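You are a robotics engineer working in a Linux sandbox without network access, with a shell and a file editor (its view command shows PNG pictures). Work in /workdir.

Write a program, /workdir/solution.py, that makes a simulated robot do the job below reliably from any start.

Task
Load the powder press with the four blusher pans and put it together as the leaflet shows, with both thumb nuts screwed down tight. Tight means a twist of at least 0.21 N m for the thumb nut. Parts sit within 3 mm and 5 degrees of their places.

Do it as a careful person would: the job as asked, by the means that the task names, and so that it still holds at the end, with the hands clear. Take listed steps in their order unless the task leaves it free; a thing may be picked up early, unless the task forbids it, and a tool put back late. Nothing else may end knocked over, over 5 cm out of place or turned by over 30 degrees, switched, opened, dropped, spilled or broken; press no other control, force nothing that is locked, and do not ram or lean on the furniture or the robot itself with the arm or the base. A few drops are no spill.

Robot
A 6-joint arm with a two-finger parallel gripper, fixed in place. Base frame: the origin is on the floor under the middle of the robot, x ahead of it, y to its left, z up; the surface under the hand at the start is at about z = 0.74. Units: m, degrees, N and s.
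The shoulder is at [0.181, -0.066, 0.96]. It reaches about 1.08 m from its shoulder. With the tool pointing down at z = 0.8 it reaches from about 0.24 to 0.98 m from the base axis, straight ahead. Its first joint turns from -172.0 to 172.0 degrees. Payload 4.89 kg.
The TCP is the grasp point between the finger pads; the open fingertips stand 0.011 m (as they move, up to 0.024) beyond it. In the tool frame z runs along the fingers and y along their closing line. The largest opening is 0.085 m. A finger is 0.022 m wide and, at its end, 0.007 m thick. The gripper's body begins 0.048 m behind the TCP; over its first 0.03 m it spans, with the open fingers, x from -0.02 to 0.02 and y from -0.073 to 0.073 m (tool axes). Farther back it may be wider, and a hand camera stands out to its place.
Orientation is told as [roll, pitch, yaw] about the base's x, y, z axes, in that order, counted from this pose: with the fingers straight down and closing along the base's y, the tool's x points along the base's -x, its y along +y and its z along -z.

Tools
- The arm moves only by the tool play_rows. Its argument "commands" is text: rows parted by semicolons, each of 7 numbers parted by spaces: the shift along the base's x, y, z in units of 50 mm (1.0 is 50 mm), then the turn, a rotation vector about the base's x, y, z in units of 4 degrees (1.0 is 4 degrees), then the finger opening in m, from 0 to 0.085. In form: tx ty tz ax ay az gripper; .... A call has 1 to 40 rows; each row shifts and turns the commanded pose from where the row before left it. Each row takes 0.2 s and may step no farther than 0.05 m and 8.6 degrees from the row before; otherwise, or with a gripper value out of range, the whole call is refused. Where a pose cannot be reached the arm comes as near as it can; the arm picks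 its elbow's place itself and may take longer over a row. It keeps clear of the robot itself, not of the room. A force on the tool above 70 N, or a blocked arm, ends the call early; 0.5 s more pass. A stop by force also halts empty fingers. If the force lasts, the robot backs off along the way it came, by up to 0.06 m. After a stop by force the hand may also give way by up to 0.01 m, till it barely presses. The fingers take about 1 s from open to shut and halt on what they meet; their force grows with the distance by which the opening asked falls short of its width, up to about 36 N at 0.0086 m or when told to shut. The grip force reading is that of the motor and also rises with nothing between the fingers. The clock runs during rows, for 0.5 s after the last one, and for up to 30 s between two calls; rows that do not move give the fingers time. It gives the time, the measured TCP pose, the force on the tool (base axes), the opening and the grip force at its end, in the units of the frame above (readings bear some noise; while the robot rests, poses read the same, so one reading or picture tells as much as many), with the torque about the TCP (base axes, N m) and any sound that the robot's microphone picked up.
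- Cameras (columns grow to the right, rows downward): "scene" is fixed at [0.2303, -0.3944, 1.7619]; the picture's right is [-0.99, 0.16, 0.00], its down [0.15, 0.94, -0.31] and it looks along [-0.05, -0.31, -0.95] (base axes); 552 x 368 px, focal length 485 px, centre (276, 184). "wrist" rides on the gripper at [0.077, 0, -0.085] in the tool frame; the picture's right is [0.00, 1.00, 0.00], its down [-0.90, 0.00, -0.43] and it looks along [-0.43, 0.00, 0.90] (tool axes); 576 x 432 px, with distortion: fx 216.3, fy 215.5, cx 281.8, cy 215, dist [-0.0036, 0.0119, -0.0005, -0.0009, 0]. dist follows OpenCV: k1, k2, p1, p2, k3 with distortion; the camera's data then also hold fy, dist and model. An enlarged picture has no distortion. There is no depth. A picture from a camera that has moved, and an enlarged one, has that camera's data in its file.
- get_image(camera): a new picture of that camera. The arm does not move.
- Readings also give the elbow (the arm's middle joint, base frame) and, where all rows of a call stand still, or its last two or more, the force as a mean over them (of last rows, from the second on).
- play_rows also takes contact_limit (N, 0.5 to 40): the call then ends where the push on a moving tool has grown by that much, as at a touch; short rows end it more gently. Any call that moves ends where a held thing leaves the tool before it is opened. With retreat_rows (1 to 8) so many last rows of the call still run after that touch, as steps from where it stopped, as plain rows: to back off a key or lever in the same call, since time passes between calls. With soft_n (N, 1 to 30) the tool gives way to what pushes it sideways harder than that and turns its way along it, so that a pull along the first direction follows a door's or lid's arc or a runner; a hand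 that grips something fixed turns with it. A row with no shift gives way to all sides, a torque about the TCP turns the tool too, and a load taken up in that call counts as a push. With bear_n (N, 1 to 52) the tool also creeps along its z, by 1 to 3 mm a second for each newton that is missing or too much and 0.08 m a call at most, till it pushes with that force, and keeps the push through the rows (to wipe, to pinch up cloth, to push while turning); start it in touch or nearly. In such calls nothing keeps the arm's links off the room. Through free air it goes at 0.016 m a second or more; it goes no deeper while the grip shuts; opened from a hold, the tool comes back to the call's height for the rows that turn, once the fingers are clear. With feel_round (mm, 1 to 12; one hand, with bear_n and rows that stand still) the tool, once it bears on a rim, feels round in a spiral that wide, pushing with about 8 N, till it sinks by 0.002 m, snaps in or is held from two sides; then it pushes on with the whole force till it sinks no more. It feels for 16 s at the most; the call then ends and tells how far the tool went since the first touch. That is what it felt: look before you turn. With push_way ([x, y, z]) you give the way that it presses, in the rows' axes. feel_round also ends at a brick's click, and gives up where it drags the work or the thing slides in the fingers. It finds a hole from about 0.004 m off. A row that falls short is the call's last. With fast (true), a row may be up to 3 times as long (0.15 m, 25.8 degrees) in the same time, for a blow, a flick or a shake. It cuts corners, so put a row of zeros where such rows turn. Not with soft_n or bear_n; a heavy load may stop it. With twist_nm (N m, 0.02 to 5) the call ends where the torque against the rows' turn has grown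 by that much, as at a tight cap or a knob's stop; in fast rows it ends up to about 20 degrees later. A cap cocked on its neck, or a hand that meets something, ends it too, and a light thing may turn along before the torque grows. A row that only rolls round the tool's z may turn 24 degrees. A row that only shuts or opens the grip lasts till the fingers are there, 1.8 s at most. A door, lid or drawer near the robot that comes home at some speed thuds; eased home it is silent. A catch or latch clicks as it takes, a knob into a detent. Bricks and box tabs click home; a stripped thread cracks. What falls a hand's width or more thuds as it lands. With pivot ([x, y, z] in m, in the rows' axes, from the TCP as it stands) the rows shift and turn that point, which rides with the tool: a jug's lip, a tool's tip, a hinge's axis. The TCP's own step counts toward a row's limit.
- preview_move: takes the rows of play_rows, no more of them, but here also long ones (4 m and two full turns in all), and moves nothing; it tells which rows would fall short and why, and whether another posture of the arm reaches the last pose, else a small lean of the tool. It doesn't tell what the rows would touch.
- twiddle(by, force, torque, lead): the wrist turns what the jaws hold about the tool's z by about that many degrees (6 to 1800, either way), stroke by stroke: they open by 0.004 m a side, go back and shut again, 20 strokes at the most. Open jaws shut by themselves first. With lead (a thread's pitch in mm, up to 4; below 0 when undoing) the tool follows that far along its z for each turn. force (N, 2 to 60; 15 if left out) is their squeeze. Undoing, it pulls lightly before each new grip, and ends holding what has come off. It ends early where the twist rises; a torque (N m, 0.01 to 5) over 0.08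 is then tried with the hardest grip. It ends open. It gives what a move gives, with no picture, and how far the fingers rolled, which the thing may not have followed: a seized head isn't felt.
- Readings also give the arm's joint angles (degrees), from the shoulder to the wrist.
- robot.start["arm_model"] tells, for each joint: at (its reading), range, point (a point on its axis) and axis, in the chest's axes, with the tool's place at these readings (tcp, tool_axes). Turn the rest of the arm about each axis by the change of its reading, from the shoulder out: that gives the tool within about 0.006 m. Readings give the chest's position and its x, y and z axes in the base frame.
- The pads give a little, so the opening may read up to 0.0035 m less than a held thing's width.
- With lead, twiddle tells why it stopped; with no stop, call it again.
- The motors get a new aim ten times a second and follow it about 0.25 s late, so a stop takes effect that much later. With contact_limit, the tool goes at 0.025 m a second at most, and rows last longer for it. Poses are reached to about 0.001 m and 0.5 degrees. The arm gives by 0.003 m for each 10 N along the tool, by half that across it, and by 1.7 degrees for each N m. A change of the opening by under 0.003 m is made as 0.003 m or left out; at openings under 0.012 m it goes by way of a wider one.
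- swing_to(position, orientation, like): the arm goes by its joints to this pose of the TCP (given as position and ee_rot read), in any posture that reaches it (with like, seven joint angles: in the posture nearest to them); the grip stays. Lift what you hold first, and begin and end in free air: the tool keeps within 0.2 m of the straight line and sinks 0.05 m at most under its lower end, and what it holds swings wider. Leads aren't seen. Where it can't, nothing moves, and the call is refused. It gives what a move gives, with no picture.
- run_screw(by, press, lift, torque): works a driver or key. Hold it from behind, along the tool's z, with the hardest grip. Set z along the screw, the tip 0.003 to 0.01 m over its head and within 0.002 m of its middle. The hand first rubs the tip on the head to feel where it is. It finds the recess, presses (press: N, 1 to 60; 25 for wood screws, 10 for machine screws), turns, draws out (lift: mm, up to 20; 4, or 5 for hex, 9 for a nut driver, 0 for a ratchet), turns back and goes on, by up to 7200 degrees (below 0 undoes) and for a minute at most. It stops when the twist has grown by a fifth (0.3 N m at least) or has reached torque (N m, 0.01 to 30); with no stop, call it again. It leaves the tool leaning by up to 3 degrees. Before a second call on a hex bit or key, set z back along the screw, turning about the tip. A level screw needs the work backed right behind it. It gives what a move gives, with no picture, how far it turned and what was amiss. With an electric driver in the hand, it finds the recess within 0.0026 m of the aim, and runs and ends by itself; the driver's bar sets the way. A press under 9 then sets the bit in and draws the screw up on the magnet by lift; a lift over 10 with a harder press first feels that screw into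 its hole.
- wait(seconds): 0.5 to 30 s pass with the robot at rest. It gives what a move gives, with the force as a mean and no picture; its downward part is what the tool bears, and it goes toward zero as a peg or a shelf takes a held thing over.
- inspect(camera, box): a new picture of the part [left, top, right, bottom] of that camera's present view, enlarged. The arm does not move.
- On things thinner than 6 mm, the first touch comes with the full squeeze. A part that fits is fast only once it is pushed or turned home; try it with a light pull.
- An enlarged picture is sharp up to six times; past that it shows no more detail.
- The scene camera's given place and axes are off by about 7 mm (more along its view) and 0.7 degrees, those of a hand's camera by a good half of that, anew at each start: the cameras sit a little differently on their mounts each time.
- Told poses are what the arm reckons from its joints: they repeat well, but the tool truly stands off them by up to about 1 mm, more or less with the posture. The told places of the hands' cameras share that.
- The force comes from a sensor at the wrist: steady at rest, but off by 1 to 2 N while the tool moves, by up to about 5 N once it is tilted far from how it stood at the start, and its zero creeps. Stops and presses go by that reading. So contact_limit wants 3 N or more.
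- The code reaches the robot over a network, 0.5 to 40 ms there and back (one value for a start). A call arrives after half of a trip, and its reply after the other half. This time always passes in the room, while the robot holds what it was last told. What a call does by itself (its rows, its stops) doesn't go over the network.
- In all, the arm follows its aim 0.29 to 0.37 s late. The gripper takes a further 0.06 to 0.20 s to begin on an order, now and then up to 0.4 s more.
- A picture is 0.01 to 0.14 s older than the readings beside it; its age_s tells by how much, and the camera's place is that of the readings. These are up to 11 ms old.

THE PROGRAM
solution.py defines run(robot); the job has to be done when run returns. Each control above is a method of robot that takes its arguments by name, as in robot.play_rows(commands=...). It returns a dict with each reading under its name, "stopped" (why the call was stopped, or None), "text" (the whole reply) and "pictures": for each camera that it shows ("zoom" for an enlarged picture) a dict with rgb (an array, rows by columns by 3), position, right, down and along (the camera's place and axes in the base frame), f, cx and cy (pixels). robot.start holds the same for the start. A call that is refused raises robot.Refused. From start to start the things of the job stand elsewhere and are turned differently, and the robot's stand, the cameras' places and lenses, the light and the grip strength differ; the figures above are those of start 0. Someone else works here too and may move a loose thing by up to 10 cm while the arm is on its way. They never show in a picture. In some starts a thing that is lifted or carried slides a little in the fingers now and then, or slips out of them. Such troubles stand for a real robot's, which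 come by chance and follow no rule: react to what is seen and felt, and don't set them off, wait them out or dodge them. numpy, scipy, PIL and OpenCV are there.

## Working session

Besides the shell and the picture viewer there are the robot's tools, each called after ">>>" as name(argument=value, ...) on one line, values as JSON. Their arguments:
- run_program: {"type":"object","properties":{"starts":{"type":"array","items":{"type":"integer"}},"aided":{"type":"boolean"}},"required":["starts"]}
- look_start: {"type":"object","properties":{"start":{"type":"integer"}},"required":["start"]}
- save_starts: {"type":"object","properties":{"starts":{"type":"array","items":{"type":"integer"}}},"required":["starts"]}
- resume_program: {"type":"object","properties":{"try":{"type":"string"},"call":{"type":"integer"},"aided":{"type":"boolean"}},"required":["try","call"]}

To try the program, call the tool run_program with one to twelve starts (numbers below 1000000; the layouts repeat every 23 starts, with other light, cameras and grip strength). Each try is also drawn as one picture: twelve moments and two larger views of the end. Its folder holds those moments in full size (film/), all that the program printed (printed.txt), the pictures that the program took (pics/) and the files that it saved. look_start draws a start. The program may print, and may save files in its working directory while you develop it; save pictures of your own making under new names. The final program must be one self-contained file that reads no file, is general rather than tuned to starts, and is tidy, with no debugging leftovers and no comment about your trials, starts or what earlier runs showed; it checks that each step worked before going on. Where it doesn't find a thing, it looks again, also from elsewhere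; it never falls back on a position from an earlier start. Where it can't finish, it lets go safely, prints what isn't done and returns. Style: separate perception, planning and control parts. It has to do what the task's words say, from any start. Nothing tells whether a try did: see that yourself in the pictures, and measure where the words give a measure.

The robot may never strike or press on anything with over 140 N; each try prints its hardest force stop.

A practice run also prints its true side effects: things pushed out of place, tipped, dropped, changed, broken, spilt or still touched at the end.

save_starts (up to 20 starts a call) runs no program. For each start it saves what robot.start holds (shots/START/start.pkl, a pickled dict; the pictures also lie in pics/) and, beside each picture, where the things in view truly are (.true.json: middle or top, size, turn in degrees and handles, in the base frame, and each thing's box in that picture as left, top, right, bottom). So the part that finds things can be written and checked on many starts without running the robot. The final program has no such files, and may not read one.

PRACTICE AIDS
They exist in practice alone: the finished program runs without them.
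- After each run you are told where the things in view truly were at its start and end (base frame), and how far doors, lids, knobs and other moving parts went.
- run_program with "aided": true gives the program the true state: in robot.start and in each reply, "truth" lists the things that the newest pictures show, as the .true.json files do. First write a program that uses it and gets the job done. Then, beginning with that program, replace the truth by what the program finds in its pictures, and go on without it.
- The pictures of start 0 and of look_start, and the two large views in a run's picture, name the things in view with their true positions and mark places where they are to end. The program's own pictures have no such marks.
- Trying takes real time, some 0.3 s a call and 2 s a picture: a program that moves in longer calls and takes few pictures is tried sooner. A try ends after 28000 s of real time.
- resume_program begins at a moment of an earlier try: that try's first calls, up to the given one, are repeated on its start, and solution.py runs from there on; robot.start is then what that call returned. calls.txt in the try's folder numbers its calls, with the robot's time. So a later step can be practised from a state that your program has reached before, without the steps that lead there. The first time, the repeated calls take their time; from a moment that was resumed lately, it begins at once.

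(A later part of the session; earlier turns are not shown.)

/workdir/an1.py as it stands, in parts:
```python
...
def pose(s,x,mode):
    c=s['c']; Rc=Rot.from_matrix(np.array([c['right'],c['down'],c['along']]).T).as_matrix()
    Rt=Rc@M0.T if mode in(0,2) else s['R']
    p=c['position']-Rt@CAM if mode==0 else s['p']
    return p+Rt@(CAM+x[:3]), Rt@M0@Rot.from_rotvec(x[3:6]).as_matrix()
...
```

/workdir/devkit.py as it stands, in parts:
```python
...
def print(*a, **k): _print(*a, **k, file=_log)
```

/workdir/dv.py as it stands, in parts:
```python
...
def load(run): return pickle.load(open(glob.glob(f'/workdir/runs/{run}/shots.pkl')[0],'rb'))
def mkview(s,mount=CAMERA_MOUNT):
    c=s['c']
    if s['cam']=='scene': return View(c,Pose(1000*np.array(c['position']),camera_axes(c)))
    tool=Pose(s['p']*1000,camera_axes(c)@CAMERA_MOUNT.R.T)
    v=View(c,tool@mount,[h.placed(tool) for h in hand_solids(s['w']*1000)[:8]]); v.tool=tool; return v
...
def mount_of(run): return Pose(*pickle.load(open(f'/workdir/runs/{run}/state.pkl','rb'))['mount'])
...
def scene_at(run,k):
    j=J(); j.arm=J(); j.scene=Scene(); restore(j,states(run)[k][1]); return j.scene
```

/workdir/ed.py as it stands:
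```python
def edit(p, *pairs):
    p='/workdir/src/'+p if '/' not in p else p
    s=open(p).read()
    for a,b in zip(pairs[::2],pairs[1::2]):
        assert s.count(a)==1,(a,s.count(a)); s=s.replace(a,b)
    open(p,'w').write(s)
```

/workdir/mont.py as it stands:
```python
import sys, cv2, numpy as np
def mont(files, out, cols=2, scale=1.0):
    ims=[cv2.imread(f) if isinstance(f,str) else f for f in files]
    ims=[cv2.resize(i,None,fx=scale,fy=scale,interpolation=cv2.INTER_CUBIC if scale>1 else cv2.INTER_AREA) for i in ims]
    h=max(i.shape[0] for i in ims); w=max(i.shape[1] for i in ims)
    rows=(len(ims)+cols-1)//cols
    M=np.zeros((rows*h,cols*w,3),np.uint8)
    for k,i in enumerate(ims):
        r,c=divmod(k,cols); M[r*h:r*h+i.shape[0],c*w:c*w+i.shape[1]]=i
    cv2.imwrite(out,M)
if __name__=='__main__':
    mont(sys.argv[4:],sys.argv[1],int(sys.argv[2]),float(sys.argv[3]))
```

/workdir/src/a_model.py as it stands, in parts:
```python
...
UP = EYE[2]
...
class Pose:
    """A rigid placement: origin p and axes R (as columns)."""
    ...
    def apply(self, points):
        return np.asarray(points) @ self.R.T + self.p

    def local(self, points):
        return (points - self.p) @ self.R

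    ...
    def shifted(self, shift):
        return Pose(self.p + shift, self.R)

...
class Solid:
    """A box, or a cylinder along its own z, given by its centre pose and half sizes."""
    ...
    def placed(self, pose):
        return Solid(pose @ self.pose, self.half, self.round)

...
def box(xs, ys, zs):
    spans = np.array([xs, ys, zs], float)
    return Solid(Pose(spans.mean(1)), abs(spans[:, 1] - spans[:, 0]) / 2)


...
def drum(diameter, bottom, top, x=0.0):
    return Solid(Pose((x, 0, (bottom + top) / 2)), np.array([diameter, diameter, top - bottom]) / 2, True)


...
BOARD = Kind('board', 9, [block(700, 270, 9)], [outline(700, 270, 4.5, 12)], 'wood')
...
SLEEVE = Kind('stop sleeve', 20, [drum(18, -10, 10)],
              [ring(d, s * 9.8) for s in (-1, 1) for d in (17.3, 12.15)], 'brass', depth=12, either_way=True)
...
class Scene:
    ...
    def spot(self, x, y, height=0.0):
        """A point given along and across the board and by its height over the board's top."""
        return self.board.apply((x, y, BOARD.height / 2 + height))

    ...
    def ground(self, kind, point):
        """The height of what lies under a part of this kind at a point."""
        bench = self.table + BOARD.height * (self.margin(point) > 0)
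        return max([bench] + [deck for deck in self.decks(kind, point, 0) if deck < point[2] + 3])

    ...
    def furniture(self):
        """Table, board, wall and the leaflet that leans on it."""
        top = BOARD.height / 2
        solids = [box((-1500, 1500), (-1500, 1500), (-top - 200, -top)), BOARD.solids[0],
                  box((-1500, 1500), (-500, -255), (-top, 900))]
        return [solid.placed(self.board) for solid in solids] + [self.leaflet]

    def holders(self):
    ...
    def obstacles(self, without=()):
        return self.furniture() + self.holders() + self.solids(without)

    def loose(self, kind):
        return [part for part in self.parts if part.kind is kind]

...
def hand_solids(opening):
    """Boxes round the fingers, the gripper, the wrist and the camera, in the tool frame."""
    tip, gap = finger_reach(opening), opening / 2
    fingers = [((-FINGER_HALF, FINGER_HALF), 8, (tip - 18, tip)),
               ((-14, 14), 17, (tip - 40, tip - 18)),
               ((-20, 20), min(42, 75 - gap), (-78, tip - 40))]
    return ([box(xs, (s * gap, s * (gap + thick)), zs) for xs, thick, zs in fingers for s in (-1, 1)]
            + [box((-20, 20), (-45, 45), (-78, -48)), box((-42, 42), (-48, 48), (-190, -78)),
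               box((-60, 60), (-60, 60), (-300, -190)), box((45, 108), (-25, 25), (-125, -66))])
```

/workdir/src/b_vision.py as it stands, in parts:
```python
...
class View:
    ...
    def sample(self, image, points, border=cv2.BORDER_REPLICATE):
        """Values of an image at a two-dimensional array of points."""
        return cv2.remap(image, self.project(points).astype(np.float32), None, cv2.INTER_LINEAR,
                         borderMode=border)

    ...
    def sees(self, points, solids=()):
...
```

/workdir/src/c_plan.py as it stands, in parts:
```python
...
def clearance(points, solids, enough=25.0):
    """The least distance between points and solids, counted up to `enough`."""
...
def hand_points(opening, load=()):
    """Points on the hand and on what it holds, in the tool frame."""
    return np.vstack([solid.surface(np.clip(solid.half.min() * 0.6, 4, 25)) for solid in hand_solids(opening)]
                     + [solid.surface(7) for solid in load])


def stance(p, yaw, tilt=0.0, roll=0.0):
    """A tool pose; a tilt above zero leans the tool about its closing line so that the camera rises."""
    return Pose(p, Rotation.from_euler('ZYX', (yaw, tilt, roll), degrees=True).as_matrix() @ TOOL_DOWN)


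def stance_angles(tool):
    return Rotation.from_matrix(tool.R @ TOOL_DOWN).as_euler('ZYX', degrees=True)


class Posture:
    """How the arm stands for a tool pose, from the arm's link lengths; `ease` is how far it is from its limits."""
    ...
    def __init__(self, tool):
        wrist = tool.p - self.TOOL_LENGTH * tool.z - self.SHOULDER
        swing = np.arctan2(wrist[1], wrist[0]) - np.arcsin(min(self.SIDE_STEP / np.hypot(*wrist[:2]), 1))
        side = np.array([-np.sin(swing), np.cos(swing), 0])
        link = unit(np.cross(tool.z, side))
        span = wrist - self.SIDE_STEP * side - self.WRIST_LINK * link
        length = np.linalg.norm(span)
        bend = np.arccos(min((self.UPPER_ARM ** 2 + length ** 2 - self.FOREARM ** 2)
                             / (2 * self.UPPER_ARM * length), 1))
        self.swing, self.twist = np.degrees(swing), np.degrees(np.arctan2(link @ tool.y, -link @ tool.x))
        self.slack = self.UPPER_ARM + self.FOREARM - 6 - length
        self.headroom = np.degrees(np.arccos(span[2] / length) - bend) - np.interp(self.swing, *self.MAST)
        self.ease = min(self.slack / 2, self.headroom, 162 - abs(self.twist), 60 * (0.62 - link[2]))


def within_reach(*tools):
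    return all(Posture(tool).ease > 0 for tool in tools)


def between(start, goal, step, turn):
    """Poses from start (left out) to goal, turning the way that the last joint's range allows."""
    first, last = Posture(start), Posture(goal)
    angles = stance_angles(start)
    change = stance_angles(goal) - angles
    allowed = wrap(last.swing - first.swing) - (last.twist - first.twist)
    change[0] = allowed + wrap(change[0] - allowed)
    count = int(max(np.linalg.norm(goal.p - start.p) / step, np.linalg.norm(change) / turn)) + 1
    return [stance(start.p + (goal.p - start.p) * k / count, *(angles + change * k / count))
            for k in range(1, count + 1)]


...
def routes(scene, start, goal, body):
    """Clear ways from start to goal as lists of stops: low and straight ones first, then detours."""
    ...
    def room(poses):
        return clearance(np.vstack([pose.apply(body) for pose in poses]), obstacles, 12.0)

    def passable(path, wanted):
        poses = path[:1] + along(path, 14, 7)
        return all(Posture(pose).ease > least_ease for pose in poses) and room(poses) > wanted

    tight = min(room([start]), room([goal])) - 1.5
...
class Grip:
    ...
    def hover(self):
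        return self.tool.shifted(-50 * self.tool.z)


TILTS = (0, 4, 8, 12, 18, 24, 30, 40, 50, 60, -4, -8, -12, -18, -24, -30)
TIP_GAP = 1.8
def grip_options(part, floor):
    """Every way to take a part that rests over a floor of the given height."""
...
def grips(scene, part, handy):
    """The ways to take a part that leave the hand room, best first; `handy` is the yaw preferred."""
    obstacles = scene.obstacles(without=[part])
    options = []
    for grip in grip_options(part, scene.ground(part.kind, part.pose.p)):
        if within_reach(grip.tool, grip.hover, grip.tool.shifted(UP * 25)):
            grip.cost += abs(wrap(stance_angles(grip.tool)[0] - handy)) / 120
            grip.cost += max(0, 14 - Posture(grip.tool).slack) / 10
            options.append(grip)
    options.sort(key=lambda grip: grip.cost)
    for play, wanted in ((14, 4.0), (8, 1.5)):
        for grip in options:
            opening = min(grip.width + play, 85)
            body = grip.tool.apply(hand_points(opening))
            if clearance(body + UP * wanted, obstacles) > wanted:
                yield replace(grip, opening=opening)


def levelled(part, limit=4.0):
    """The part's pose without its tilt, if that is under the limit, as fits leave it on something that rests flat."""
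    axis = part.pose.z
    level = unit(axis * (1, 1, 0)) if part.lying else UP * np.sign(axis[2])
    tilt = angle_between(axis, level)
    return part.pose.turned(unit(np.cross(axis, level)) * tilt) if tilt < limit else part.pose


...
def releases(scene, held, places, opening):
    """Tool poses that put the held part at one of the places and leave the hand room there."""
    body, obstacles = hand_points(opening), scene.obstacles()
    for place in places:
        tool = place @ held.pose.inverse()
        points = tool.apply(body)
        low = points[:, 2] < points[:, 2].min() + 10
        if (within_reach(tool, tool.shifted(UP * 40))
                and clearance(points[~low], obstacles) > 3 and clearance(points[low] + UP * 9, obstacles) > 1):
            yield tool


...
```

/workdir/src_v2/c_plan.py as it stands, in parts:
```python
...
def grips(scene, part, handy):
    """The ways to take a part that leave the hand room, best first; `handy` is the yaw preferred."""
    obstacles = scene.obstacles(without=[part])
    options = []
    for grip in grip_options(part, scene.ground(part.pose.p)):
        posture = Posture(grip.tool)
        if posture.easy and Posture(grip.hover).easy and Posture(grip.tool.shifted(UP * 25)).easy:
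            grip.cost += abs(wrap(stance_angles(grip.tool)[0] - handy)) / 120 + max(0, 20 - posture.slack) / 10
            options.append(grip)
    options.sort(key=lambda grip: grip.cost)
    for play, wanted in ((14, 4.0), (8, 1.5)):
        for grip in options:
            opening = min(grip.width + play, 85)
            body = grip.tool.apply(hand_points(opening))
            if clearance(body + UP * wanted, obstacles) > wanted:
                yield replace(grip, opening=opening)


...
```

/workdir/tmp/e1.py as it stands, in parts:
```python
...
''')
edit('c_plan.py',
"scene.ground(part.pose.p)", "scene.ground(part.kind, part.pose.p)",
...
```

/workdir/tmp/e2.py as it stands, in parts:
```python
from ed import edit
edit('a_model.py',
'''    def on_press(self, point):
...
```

```bash
cd /workdir && grep -n "=== STEP 10" runs/024_start121/log.txt; awk '/=== STEP 10/{f=1} f' runs/024_start121/log.txt | grep -v "^                <\(thick\|thumb\|pressure\|press\)" | cut -c1-210 | head -90
```

```text
343:  798/ 735  === STEP 10 stop sleeve  wall 1246 cpu 428
351:  814/ 747  === STEP 10 stop sleeve AGAIN wall 1258 cpu 429
  798/ 735  === STEP 10 stop sleeve  wall 1246 cpu 428
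  798/ 735  take <stop sleeve [ 442.49 -913.59  749.83] tilt 0.4 yaw 0.0 s 0.52 err [ 0.49 -0.59 -0.17]> (-88.0, 0, 34)
  798/ 736   choose_grip -> Grip([ 444.73 -905.69  770.06] [-104.85  -23.84   -0.36] rest True open 32 cost 15.5)
  802/ 739   refind -> False <stop sleeve [ 442.49 -913.59  749.83] tilt 0.4 yaw 0.0 s 0.52 err [-9.51 55.41 -0.17]>
  806/ 742   refind -> False <stop sleeve [ 442.49 -913.59  749.83] tilt 0.4 yaw 0.0 s 0.52 err [-9.51 55.41 -0.17]>
  812/ 745   refind -> False <stop sleeve [ 442.49 -913.59  749.83] tilt 0.4 yaw 0.0 s 0.52 err [-9.51 55.41 -0.17]>
  812/ 745   !! TROUBLE in confirm Trouble('the stop sleeve is not where it was seen')
  812/ 745  free_hand
  814/ 747  === STEP 10 stop sleeve AGAIN wall 1258 cpu 429
  822/ 774  finish stop sleeve (-88.0, 0, 34)
  843/ 781   press_in -> <press base [ 179.85 -707.46  757.52] tilt 0.0 yaw -0.1 s 0.00 err [-0.15 -0.46  0.52] -0.1>
  843/ 781   inspect_seat -> None None press <press base [ 179.85 -707.46  757.52] tilt 0.0 yaw -0.1 s 0.00 err [-0.15 -0.46  0.52] -0.1>
  843/ 781  finish -> False
  843/ 781  finish stop sleeve (88.0, 0, 34)
  849/ 788   press_in -> <press base [ 180.06 -707.3   757.28] tilt 0.0 yaw 0.3 s 0.00 err [ 0.06 -0.3   0.28] 0.3>
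  849/ 788   inspect_seat -> None None press <press base [ 180.06 -707.3   757.28] tilt 0.0 yaw 0.3 s 0.00 err [ 0.06 -0.3   0.28] 0.3>
  849/ 788  finish -> False
  849/ 788  search stop sleeve
  857/ 806   search_on <press base [ 180.06 -707.3   757.28] tilt 0.0 yaw 0.3 s 0.69 err [ 0.06 -0.3   0.28] 0.3> stop sleeve
  893/ 814   search_on -> 
  893/ 814   search_on <pressure bar [ 179.9  -842.09  765.11] tilt 1.0 yaw 0.0 s 0.65 err [-0.1  -0.09  0.11] 0.0> stop sleeve
  927/ 822   search_on -> 
 1003/ 867  search -> 
                <stop sleeve [-182.47 -770.13  748.56] tilt 90.9 yaw -177.5 s 0.40 err [-0.47 -0.13 -0.44]>
                <stop sleeve [ 452.04 -970.18  749.57] tilt 1.0 yaw 0.0 s 0.33 err [ 0.04 -1.18 -0.43]>
 1003/ 867  take <stop sleeve [-182.47 -770.13  748.56] tilt 90.9 yaw -177.5 s 0.40 err [-0.47 -0.13 -0.44]> (-88.0, 0, 34)
 1003/ 868   choose_grip -> Grip([-195.65 -770.54  768.52] [  1.77 -29.14  -0.  ] rest True open 32 cost 1.5)
 1039/ 872   refind -> True <stop sleeve [-182.37 -770.2   748.55] tilt 90.0 yaw 91.7 s 0.59 err [-0.37 -0.2  -0.45]>
 1039/ 873   choose_grip -> Grip([-195.84 -770.6   768.32] [  1.69 -30.    -0.  ] rest True open 32 cost 1.5)
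 1041/ 876   refind -> True <stop sleeve [-182.4  -770.2   748.63] tilt 90.0 yaw -88.2 s 0.65 err [-0.4  -0.2  -0.37]>
 1046/ 879   creep -> touched False miss [ 0.97  0.42 -0.6 ] F [0.5 0.5 0.6]
 1049/ 883   check_hand -> in hand [-1.22 -0.04 22.39] swing 119.0 w 17.1 <stop sleeve [-182.91 -770.14  774.58] tilt 89.2 yaw 1.3 s 0.83 err [-0.91 -0.14  0.58]>
 1049/ 883  set_down M
 1064/ 892   check_hand -> in hand [-1.47 -0.04 22.62] swing 119.2 w 17.1 <stop sleeve [ 208.88 -633.23  793.25] tilt 179.7 yaw -29.7 s 0.88 err [-0.12 -0.23  0.25]>
 1068/ 894   creep -> touched False miss [-0.32 -0.42 -0.01] F [ 2.8  2.2 -0.5]
 1069/ 895   creep -> touched True miss [-0.12 -0.52  3.89] F [2.8 3.2 0.9]
 1072/ 897  take <stop sleeve [ 208.96 -632.9   758.98] tilt 179.7 yaw -30.2 s 1.00 err [-0.04  0.1  -0.02]> (-88.0, 0, 34)
 1072/ 898   choose_grip -> Grip([ 208.95 -632.8   781.28] [179.84   0.03   0.25] rest False open 32 cost 0.0)
 1079/ 904   refind -> True <stop sleeve [ 209.14 -632.88  758.6 ] tilt 0.0 yaw -0.0 s 0.83 err [ 0.14  0.12 -0.4 ]>
 1079/ 905   choose_grip -> Grip([ 209.14 -632.88  780.9 ] [180.  -0.   0.] rest False open 32 cost 0.0)
 1080/ 908   refind -> True <stop sleeve [ 209.19 -632.79  759.8 ] tilt 0.0 yaw -0.0 s 0.80 err [0.19 0.21 0.8 ]>
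 1086/ 911   creep -> touched False miss [-0.39 -0.41  0.6 ] F [-0.7  0.4 -0.2]
 1089/ 915   check_hand -> in hand [ 0.43 -0.09 23.44] swing 0.5 w 17.1 <stop sleeve [ 209.49 -632.71  784.06] tilt 0.4 yaw -0.0 s 0.75 err [-0.51  0.29  0.06]>
 1089/ 915  insert (-88.0, 0, 34)
 1092/ 919   check_hand -> in hand [ 0.43 -0.09 23.42] swing 0.5 w 17.1 <stop sleeve [  91.87 -707.79  854.47] tilt 0.1 yaw -0.1 s 0.79 err [-0.13  0.21  0.47]>
 1092/ 920   press_in -> <press base [ 180.04 -706.7   757.38] tilt 0.0 yaw 0.3 s 0.00 err [0.04 0.3  0.38] 0.3>
 1097/ 922   creep -> touched True miss [-0.02 -0.11  2.29] F [0.6 1.2 1. ]
 1100/ 924  finish stop sleeve (-88.0, 0, 34)
 1108/ 934   press_in -> <press base [ 179.85 -707.36  757.45] tilt 0.0 yaw -0.0 s 0.00 err [-0.15 -0.36  0.45] -0.0>
 1108/ 934   inspect_seat -> <stop sleeve [  91.7  -707.25  791.07] tilt 0.7 yaw -0.0 s 0.72 err [-0.3  -0.25  0.07]> [-0.09  0.   -0.2 ] press <press base [ 179.79 -707.29  757.28] tilt 0.0 yaw -0.0 s 0.00 err
 1108/ 934  finish -> True
 1108/ 934  === STEP 11 stop sleeve  wall 2067 cpu 1027
 1108/ 934  take <stop sleeve [ 452.04 -970.18  749.57] tilt 1.0 yaw 0.0 s 0.33 err [ 0.04 -1.18 -0.43]> (88.0, 0, 34)
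 1108/ 934   choose_grip -> None
 1108/ 934   travel -> no way to [ 410.95 -880.32  778.2 ] [179.99  25.     0.  ]
 1108/ 934   travel -> no way to [ 371.29 -901.31  750.81] [179.99  50.     0.  ]
 1108/ 934   travel -> no way to [ 402.7  -880.32  758.14] [179.99  50.     0.  ]
 1108/ 934   go -> NO GOAL
 1108/ 934   travel -> no way to [ 410.95 -880.32  778.2 ] [179.99  25.     0.  ]
 1108/ 934   travel -> no way to [ 371.29 -901.31  750.81] [179.99  50.     0.  ]
 1108/ 934   travel -> no way to [ 402.7  -880.32  758.14] [179.99  50.     0.  ]
 1108/ 934   go -> NO GOAL
 1108/ 934   travel -> no way to [ 410.95 -880.32  778.2 ] [179.99  25.     0.  ]
 1108/ 934   travel -> no way to [ 371.29 -901.31  750.81] [179.99  50.     0.  ]
 1108/ 934   travel -> no way to [ 402.7  -880.32  758.14] [179.99  50.     0.  ]
 1108/ 934   go -> NO GOAL
 1108/ 934   choose_grip -> None
 1108/ 934   !! TROUBLE in line_up Trouble('the arm finds no way to take the stop sleeve')
 1108/ 934  free_hand
 1110/ 936  === STEP 11 stop sleeve AGAIN wall 2069 cpu 1027
 1118/ 963  finish stop sleeve (88.0, 0, 34)
 1135/ 970   press_in -> <press base [ 179.98 -706.99  757.03] tilt 0.0 yaw 0.1 s 0.00 err [-0.02  0.01  0.03] 0.1>
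 1135/ 970   inspect_seat -> None None press <press base [ 179.98 -706.99  757.03] tilt 0.0 yaw 0.1 s 0.00 err [-0.02  0.01  0.03] 0.1>
 1135/ 970  finish -> False
 1135/ 970  search stop sleeve
 1143/ 988   search_on <press base [ 179.98 -706.99  757.03] tilt 0.0 yaw 0.1 s 0.69 err [-0.02  0.01  0.03] 0.1> stop sleeve
 1179/ 996   search_on -> 
 1179/ 996   search_on <pressure bar [ 179.76 -842.27  764.43] tilt 0.7 yaw 0.0 s 0.65 err [-0.24 -0.27 -0.57] 0.0> stop sleeve
 1211/1004   search_on -> 
 1288/1049  search -> 
                <stop sleeve [ 452.23 -970.65  749.68] tilt 0.6 yaw 0.0 s 0.33 err [ 0.23 -1.65 -0.32]>
 1288/1049  take <stop sleeve [ 452.23 -970.65  749.68] tilt 0.6 yaw 0.0 s 0.33 err [ 0.23 -1.65 -0.32]> (88.0, 0, 34)
 1288/1049   choose_grip -> None
 1288/1049   travel -> no way to [ 411.14 -880.8   778.3 ] [179.99  25.     0.  ]
 1288/1049   travel -> no way to [ 371.48 -901.78  750.92] [179.99  50.     0.  ]
 1288/1049   travel -> no way to [ 402.89 -880.79  758.25] [179.99  50.     0.  ]
 1288/1049   go -> NO GOAL
 1288/1049   travel -> no way to [ 411.14 -880.8   778.3 ] [179.99  25.     0.  ]
 1288/1049   travel -> no way to [ 371.48 -901.78  750.92] [179.99  50.     0.  ]
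 1288/1049   travel -> no way to [ 402.89 -880.79  758.25] [179.99  50.     0.  ]
```

View /workdir/runs/024_start121/film.png

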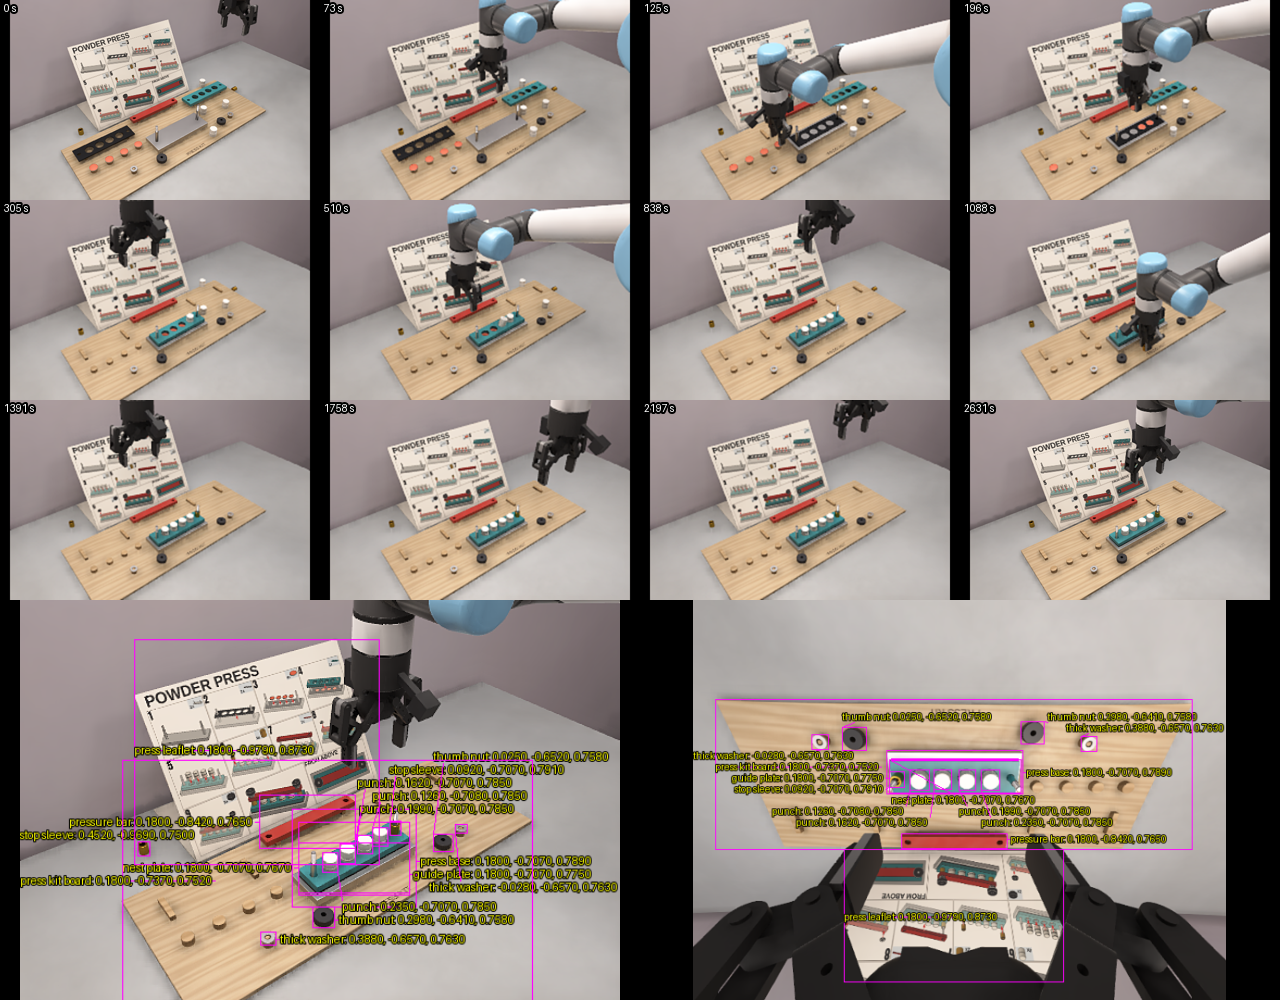

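```bash
cd /workdir && cat > t18.py <<'E'
from dv import *
run='024_start121'; sc=scene_at(run,11); part=sc.loose(SLEEVE)[0]; print(part.pose.p, sc.board.local(part.pose.p), sc.board.local(sc.leaflet.pose.p))
names=['table','board','wall','leaflet']
for g in grip_options(part, sc.ground(part.kind,part.pose.p)):
    P=[Posture(t) for t in (g.tool,g.hover,g.tool.shifted(UP*25))]
    if P[0].slack>-25:
        body=g.tool.apply(hand_points(26))
        print(stance_angles(g.tool).round(), 'slack',[round(p.slack) for p in P],'ease',[round(p.ease) for p in P],'twist %.0f'%P[0].twist,{n:round(clearance(body,[s])) for n,s in zip(names,sc.furniture())})
E
python3 t18.py; grep -n "range" start0/*.json start0/*/*.json 2>/dev/null | head -3
```

```text
[ 452.04 -970.18  749.57] [ 273.01 -232.85    5.09] [   0.62 -218.    130.  ]
[75. 41. -1.] slack [-15, 12, -13] ease [-7, 3, -6] twist -152 {'table': 2, 'board': 25, 'wall': -8, 'leaflet': 12}
[74. 51. -1.] slack [-7, 25, -4] ease [-5, -5, -5] twist -155 {'table': 2, 'board': 25, 'wall': 7, 'leaflet': 14}
[74. 61. -1.] slack [-11, 24, -6] ease [-12, -12, -12] twist -159 {'table': 2, 'board': 15, 'wall': 8, 'leaflet': 15}
[90. 31. -0.] slack [-16, 9, -15] ease [-8, -3, -8] twist -165 {'table': 2, 'board': 25, 'wall': -26, 'leaflet': 3}
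[90. 41. -0.] slack [6, 38, 8] ease [-4, -4, -4] twist -166 {'table': 2, 'board': 25, 'wall': -3, 'leaflet': 3}
[90. 51. -0.] slack [17, 56, 20] ease [-8, -8, -8] twist -168 {'table': 2, 'board': 25, 'wall': 12, 'leaflet': 3}
[89. 61. -1.] slack [17, 60, 22] ease [-15, -14, -15] twist -170 {'table': 2, 'board': 15, 'wall': 14, 'leaflet': 3}
[105.  31.  -0.] slack [-7, 20, -6] ease [-18, -18, -18] twist 180 {'table': 2, 'board': 25, 'wall': -31, 'leaflet': -2}
[105.  41.  -0.] slack [17, 53, 19] ease [-18, -18, -18] twist 180 {'table': 2, 'board': 25, 'wall': -8, 'leaflet': -2}
[105.  51.  -0.] slack [31, 74, 34] ease [-18, -18, -18] twist 180 {'table': 2, 'board': 25, 'wall': 7, 'leaflet': -2}
[105.  61.  -0.] slack [33, 81, 38] ease [-18, -18, -18] twist 180 {'table': 2, 'board': 15, 'wall': 8, 'leaflet': -2}
[120.  31.   0.] slack [-6, 20, -5] ease [-3, -2, -3] twist 165 {'table': 2, 'board': 25, 'wall': -32, 'leaflet': -2}
[120.  41.   0.] slack [19, 54, 20] ease [-4, -3, -4] twist 166 {'table': 2, 'board': 25, 'wall': -12, 'leaflet': -2}
[120.  51.   0.] slack [33, 76, 36] ease [-8, -8, -8] twist 168 {'table': 2, 'board': 25, 'wall': 3, 'leaflet': -2}
[120.  61.   0.] slack [35, 83, 40] ease [-14, -14, -14] twist 170 {'table': 2, 'board': 15, 'wall': 4, 'leaflet': -2}
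[135.  31.   1.] slack [-14, 10, -13] ease [-7, 5, -7] twist 149 {'table': 2, 'board': 25, 'wall': -29, 'leaflet': -2}
[135.  41.   1.] slack [10, 42, 11] ease [3, 3, 3] twist 151 {'table': 2, 'board': 25, 'wall': -13, 'leaflet': -2}
[136.  51.   1.] slack [23, 62, 26] ease [-5, -4, -5] twist 154 {'table': 2, 'board': 25, 'wall': -6, 'leaflet': -2}
[136.  61.   1.] slack [23, 67, 28] ease [-12, -11, -12] twist 159 {'table': 2, 'board': 15, 'wall': -1, 'leaflet': -2}
[151.  41.   1.] slack [-9, 17, -7] ease [-4, 9, -4] twist 135 {'table': 2, 'board': 25, 'wall': -21, 'leaflet': -2}
[151.  51.   1.] slack [2, 34, 5] ease [1, 3, 2] twist 138 {'table': 2, 'board': 25, 'wall': -17, 'leaflet': -2}
[151.  61.   1.] slack [1, 37, 6] ease [-5, -4, -5] twist 144 {'table': 2, 'board': 16, 'wall': -14, 'leaflet': -2}
[-90. -31.   0.] slack [-16, 9, -15] ease [-8, 4, -8] twist 15 {'table': 2, 'board': 20, 'wall': 11, 'leaflet': 3}
[-75. -31.   0.] slack [-7, 20, -6] ease [-3, 6, -3] twist -0 {'table': 2, 'board': 20, 'wall': 6, 'leaflet': -2}
[-60. -31.  -0.] slack [-6, 20, -5] ease [-3, 7, -3] twist -15 {'table': 2, 'board': 20, 'wall': -4, 'leaflet': -2}
[-45. -31.  -1.] slack [-14, 10, -13] ease [-7, 5, -7] twist -31 {'table': 2, 'board': 21, 'wall': -15, 'leaflet': -2}
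```

```bash
cd /workdir && python3 - <<'E'
from dv import *
S=load('024_start121'); sel=[s for s in S if 806-18<=s['n']<=867 and s['c']['f']<230]
print([(s['n'],s['p']) for s in sel])
mont([s['c']['rgb'][...,::-1].copy() for s in sel[:6]],'tmp/a.png',3,.8)
E
```

```text
[(791, array([ 0.05, -0.72,  1.08])), (800, array([ 0.31, -0.72,  1.08])), (825, array([ 0.08, -0.61,  1.08])), (834, array([ 0.38, -0.61,  1.08])), (843, array([-0.15, -0.78,  1.08])), (852, array([ 0.41, -0.75,  1.08])), (861, array([ 0.18, -0.52,  1.08]))]
```

View /workdir/tmp/a.png

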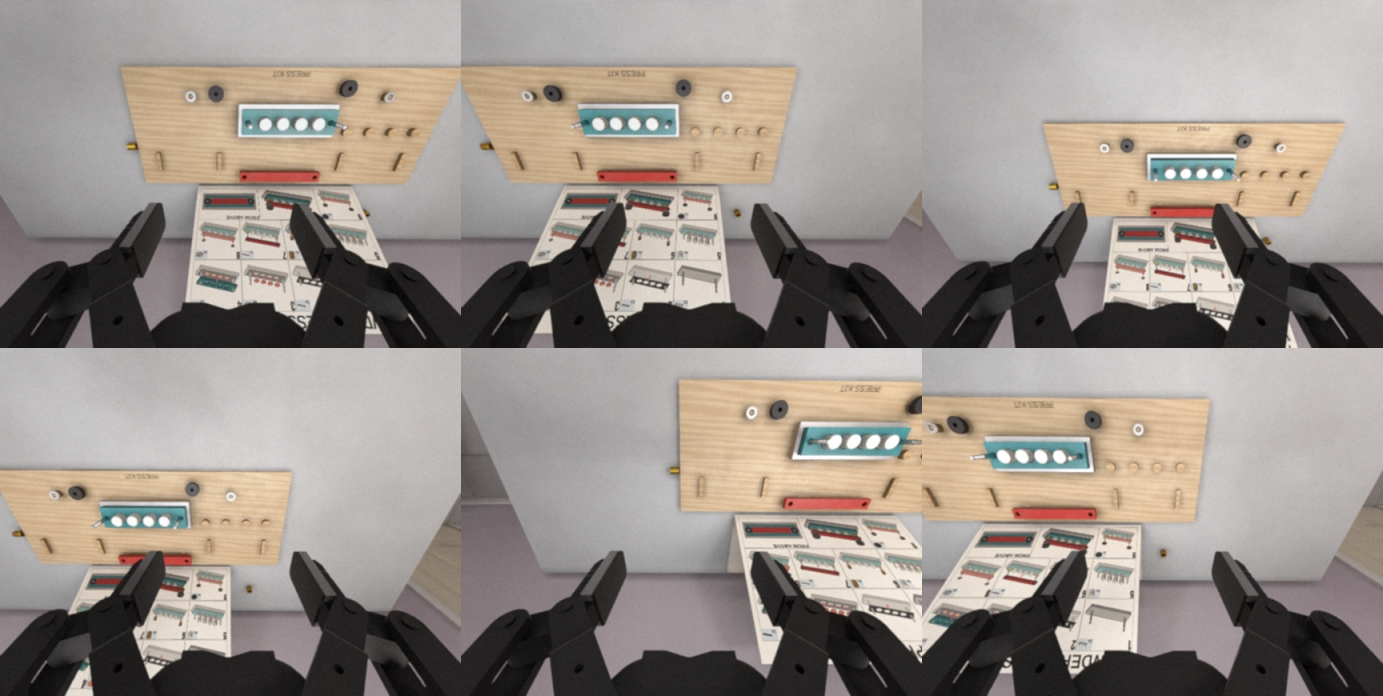

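```bash
cd /workdir && python3 - <<'E'
import pickle,glob
f=sorted(glob.glob('shots/*/start.pkl'))[0]; s=pickle.load(open(f,'rb')); print(f, s.keys())
m=s['arm_model']
for j in m['joints'] if isinstance(m,dict) and 'joints' in m else m: print(j)
E
```

```text
shots/0/start.pkl dict_keys(['stopped', 'text', 't', 'position', 'ee_rot', 'contact_force', 'torque', 'width', 'grip_force', 'joint angles', 'elbow', 'chest position', 'chest axes', 'pictures', 'arm_model'])
at
range
point
axis
slides
tcp
tool_axes
```

```bash
cd /workdir && cat > t19.py <<'E'
from dv import *
s=pickle.load(open('shots/0/start.pkl','rb')); m=s['arm_model']
for k in ('at','range','point','axis','slides'): print(k,m[k])
for run in ['024_start121','024_start126','024_start140','024_start141','024_start145','022_start116','022_start119','022_start120','022_start125','021_start100','021_start102','021_start103']:
    S=load(run); mt=mount_of(run); sc=scene_at(run,0); out=[]
    W=[mkview(x,mt) for x in S[:20] if x['cam']=='wrist' and x['c']['f']<230][:2]; del S
    for v,x in zip(W,(-400,400)):
        ys=np.arange(-150,-520,-4.); P=np.array([sc.spot(x,y,-9) for y in ys]); t=v.sample(v.tone,P[None])[0]; ok=v.sees(P)
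        d=np.linalg.norm(t[2:]-t[:-2],axis=1)*ok[2:]*ok[:-2]; i=d.argmax(); out.append((ys[i+1],round(float(d[i]),2),int(ys[ok].min()) if ok.any() else None))
    print(run,sc.board.p,out)
E
python3 t19.py
```

```text
at [-118.53, 43.36, 0.0, 40.63, 84.01, 89.99, -118.54]
range [[-170.0, 170.0], [-95.0, 112.0], [0.0, 0.0], [2.0, 164.0], [-66.0, 273.0], [-170.0, 170.0], [-175.0, 175.0]]
point [[0.06, 0.0, 0.0], [0.1812, -0.0659, 0.0], [0.1812, -0.0659, 0.0], [-0.0732, -0.2597, 0.309], [-0.2594, -0.6022, 0.35], [-0.1478, -0.6629, 0.35], [-0.1956, -0.7508, 0.2501]]
axis [[0.0, 0.0, 1.0], [0.8786, -0.4776, 0.0], [0.0, 0.0, 0.0], [0.8786, -0.4776, 0.0], [-0.8786, 0.4776, 0.0], [0.4776, 0.8786, -0.0003], [-0.0001, -0.0003, -1.0]]
slides [False, False, False, False, False, False, False]
024_start121 [ 179.08 -737.28  744.48] [(np.float64(-242.0), 0.31, -518), (np.float64(-230.0), 1.02, -518)]
024_start126 [ 229.63 -736.87  745.35] [(np.float64(-170.0), 0.03, -514), (np.float64(-218.0), 0.03, -510)]
024_start140 [ 228.73 -787.26  743.75] [(np.float64(-234.0), 0.16, -518), (np.float64(-234.0), 0.45, -518)]
024_start141 [428.43 614.99 745.11] [(np.float64(-490.0), 0.02, -518), (np.float64(-218.0), 0.02, -518)]
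024_start145 [ 279.1  -787.69  744.17] [(np.float64(-214.0), 0.04, -226), (np.float64(-154.0), 0.02, -170)]
022_start116 [ 328.81 -736.59  744.35] [(np.float64(-238.0), 0.26, -518), (np.float64(-234.0), 0.03, -250)]
022_start119 [ 179.1  -737.33  745.62] [(np.float64(-258.0), 0.11, -262), (np.float64(-242.0), 0.89, -518)]
022_start120 [ 130.05 -736.65  744.57] [(np.float64(-234.0), 1.07, -518), (np.float64(-230.0), 0.83, -518)]
022_start125 [ 228.53 -736.18  743.82] [(np.float64(-166.0), 0.02, -238), (np.float64(-198.0), 0.03, -234)]
021_start100 [ 233.47 -782.56  744.11] [(np.float64(-174.0), 0.02, -518), (np.float64(-210.0), 0.14, -518)]
021_start102 [ 229.07 -737.26  744.52] [(np.float64(-174.0), 0.02, -486), (np.float64(-158.0), 0.02, -494)]
021_start103 [ 230.69 -738.97  744.33] [(np.float64(-274.0), 0.82, -518), (np.float64(-286.0), 0.26, -290)]
```

```bash
cd /workdir && cat > t19.py <<'E'
from dv import *
ims=[]
for run in ['024_start121','024_start126','024_start140','024_start141','024_start145','022_start116','022_start120','022_start125','021_start100','021_start102','021_start103','021_start99']:
    S=load(run); mt=mount_of(run); sc=scene_at(run,0)
    W=[mkview(x,mt) for x in S[:20] if x['cam']=='wrist' and x['c']['f']<230][:2]; del S
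    xs=np.arange(-640,640,3.); ys=np.arange(-480,150,3.); X,Y=np.meshgrid(xs,ys); P=sc.board.apply(np.dstack([X,Y,0*X-4.5]))
    a,b=[v.sample(v.rgb,P,cv2.BORDER_CONSTANT) for v in W]; im=np.where((X<0)[...,None],a,b).astype(np.uint8)[...,::-1].copy()
    for y in (-255,-300,-350): r=int((y+480)/3); im[r,::4]=(0,0,255)
    cv2.putText(im,run[9:],(3,200),0,.6,(255,0,0),2); ims.append(im)
mont(ims,'tmp/a.png',3,1)
E
python3 t19.py
```

```text
(no output)
```

View /workdir/tmp/a.png

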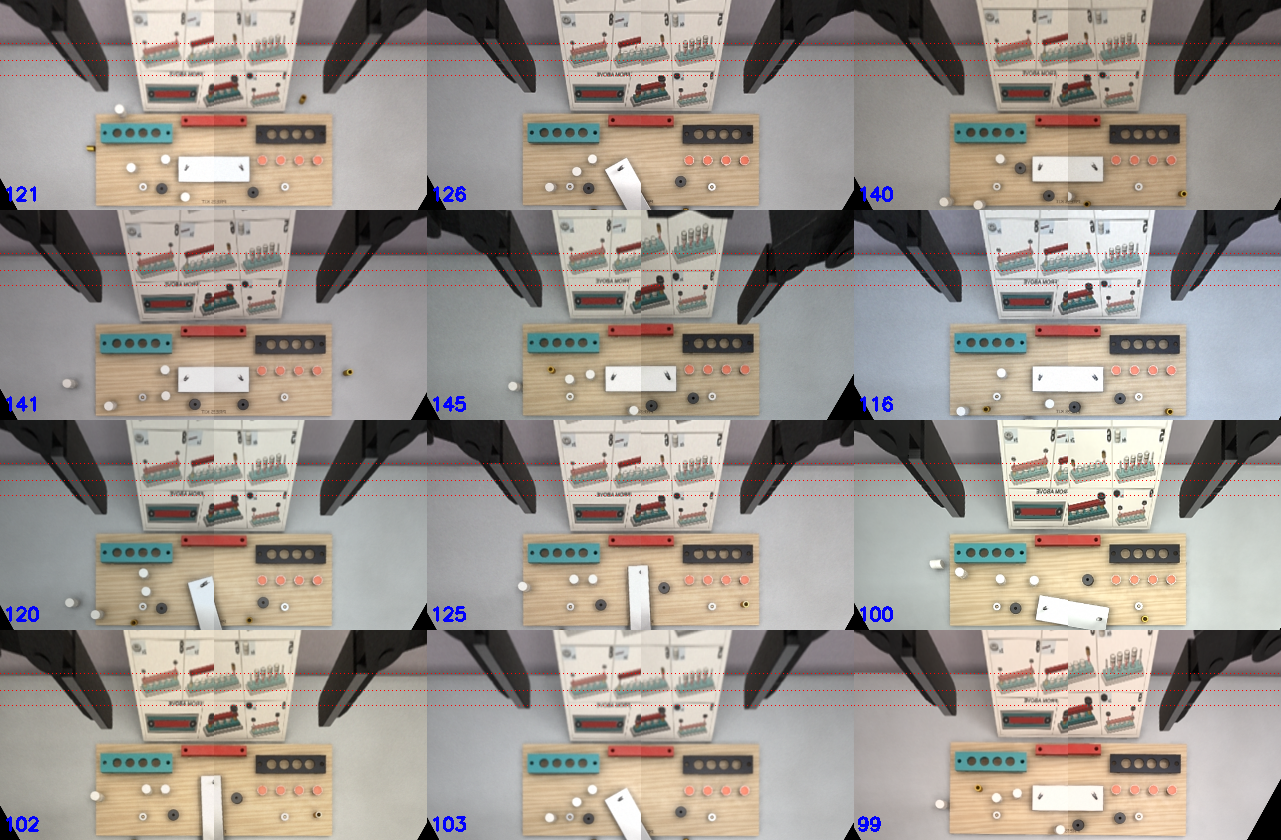

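```bash
cd /workdir && cat > tmp/e3.py <<'E'
from ed import edit
edit('a_model.py',
'''        """Table, board, wall and the leaflet that leans on it."""
        top = BOARD.height / 2
        solids = [box((-1500, 1500), (-1500, 1500), (-top - 200, -top)), BOARD.solids[0],
                  box((-1500, 1500), (-500, -255), (-top, 900))]
        return [solid.placed(self.board) for solid in solids] + [self.leaflet]
''',
'''        """Table, board, wall, and the leaflet with the prop behind it."""
        top = BOARD.height / 2
        solids = [box((-1500, 1500), (-1500, 1500), (-top - 200, -top)), BOARD.solids[0],
                  box((-1500, 1500), (-600, -330), (-top, 900))]
        leaflet = Solid(self.leaflet.pose @ Pose(-100 * UP), self.leaflet.half + 100 * UP)
        return [solid.placed(self.board) for solid in solids] + [leaflet]
''',
"box((-60, 60), (-60, 60), (-300, -190))", "drum(124, -300, -190)")
edit('c_plan.py',
'''        self.ease = min(self.slack / 2, self.headroom, 162 - abs(self.twist), 60 * (0.62 - link[2]))
''',
'''        self.ease = min(self.slack / 2, self.headroom, 171 - abs(self.twist), 60 * (0.8 - link[2]))
        self.strained = abs(self.twist) > 162 or link[2] > 0.62
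        self.axle = self.SHOULDER + span + np.outer(np.linspace(-10, 140, 6), side)
''',
'''def between(start, goal, step, turn):''',
'''def forearm_is_clear(tools, obstacles):
    """Whether the joint at the end of the forearm, which sinks as the tool points outward, has room."""
    return clearance(np.vstack([Posture(tool).axle for tool in tools]), obstacles, 70.0) > 58


def between(start, goal, step, turn):''',
'''        return all(Posture(pose).ease > least_ease for pose in poses) and room(poses) > wanted
''',
'''        return (all(Posture(pose).ease > least_ease for pose in poses) and room(poses) > wanted
                and forearm_is_clear(poses[-1:] if path[0] is start else poses, obstacles))
''',
"TILTS = (0, 4, 8, 12, 18, 24, 30, 40, 50, 60, -4, -8, -12, -18, -24, -30)",
"TILTS = (0, 4, 8, 12, 18, 24, 30, 40, 45, 50, 60, -4, -8, -12, -18, -24, -30, -35)",
'''            grip.cost += max(0, 14 - Posture(grip.tool).slack) / 10
''',
'''            posture = Posture(grip.tool)
            grip.cost += max(0, 14 - posture.slack) / 10 + 10 * posture.strained
''',
'''            if clearance(body + UP * wanted, obstacles) > wanted:
''',
'''            if clearance(body + UP * wanted, obstacles) > wanted and forearm_is_clear([grip.tool], obstacles):
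''',
'''        if (within_reach(tool, tool.shifted(UP * 40))
''',
'''        if (within_reach(tool, tool.shifted(UP * 40)) and not Posture(tool).strained
''')
edit('c_plan.py', "forearm_is_clear(poses[-1:] if path[0] is start else poses, obstacles))", "forearm_is_clear(poses, obstacles))")
E
PYTHONPATH=. python3 tmp/e3.py; awk 'length>120{print FILENAME": "FNR}' src/*.py
cat > t18.py <<'E'
from dv import *
run='024_start121'; sc=scene_at(run,11); part=sc.loose(SLEEVE)[0]; part.pose=levelled(part)
start=stance(sc.spot(130,20,330),-90)
for g in itertools.islice(grips(sc,part,0),12):
    t=time.time(); r=next(routes(sc,start,g.hover,hand_points(85)),None)
    print(stance_angles(g.tool).round(),g.opening,round(g.cost,1),Posture(g.tool).slack, 'hover room',clearance(g.hover.apply(hand_points(85)),sc.obstacles()), r and len(r),time.time()-t)
E
python3 t18.py
```

```text
[90. 40. -0.] 26.0 29.8 3.752306459100737 hover room -1.1255681938347948 None 0.6300356388092041
[90. 45. -0.] 26.0 30.3 11.233234310604189 hover room -1.1251197560014248 None 0.6195557117462158
```

```bash
cd /workdir; ls; wc -l src/*.py; cat build.sh; cat t18.py
```

```text
__pycache__
an1.py
an2.py
an3.py
an4.py
an5.py
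build.sh
dev0.py
devkit.py
drv1.py
drv2.py
drv3.py
drv4.py
dv.py
ed.py
exp.py
faults.py
lib0.py
mont.py
pics
pk.py
runs
shots
show.py
solution.py
src
src_v1
src_v2
src_v3
src_v4
st1.py
start0
t1.py
t10.py
t11.py
t12.py
t13.py
t14.py
t15.py
t16.py
t17.py
t18.py
t19.py
t2.py
t3.py
t4.py
t5.py
t6.py
t7.py
t8.py
t9.py
tmp
x0.npy
  386 src/a_model.py
  422 src/b_vision.py
  281 src/c_plan.py
  163 src/d_arm.py
  607 src/e_job.py
 1859 total
#!/bin/bash
# build.sh [driver.py]: concatenates the sources (and a development driver) into solution.py
cd /workdir; cat src/[a-e]_*.py "$@" > solution.py; python3 -m py_compile solution.py
from dv import *
run='024_start121'; sc=scene_at(run,11); part=sc.loose(SLEEVE)[0]; part.pose=levelled(part)
start=stance(sc.spot(130,20,330),-90)
for g in itertools.islice(grips(sc,part,0),12):
    t=time.time(); r=next(routes(sc,start,g.hover,hand_points(85)),None)
    print(stance_angles(g.tool).round(),g.opening,round(g.cost,1),Posture(g.tool).slack, 'hover room',clearance(g.hover.apply(hand_points(85)),sc.obstacles()), r and len(r),time.time()-t)
```

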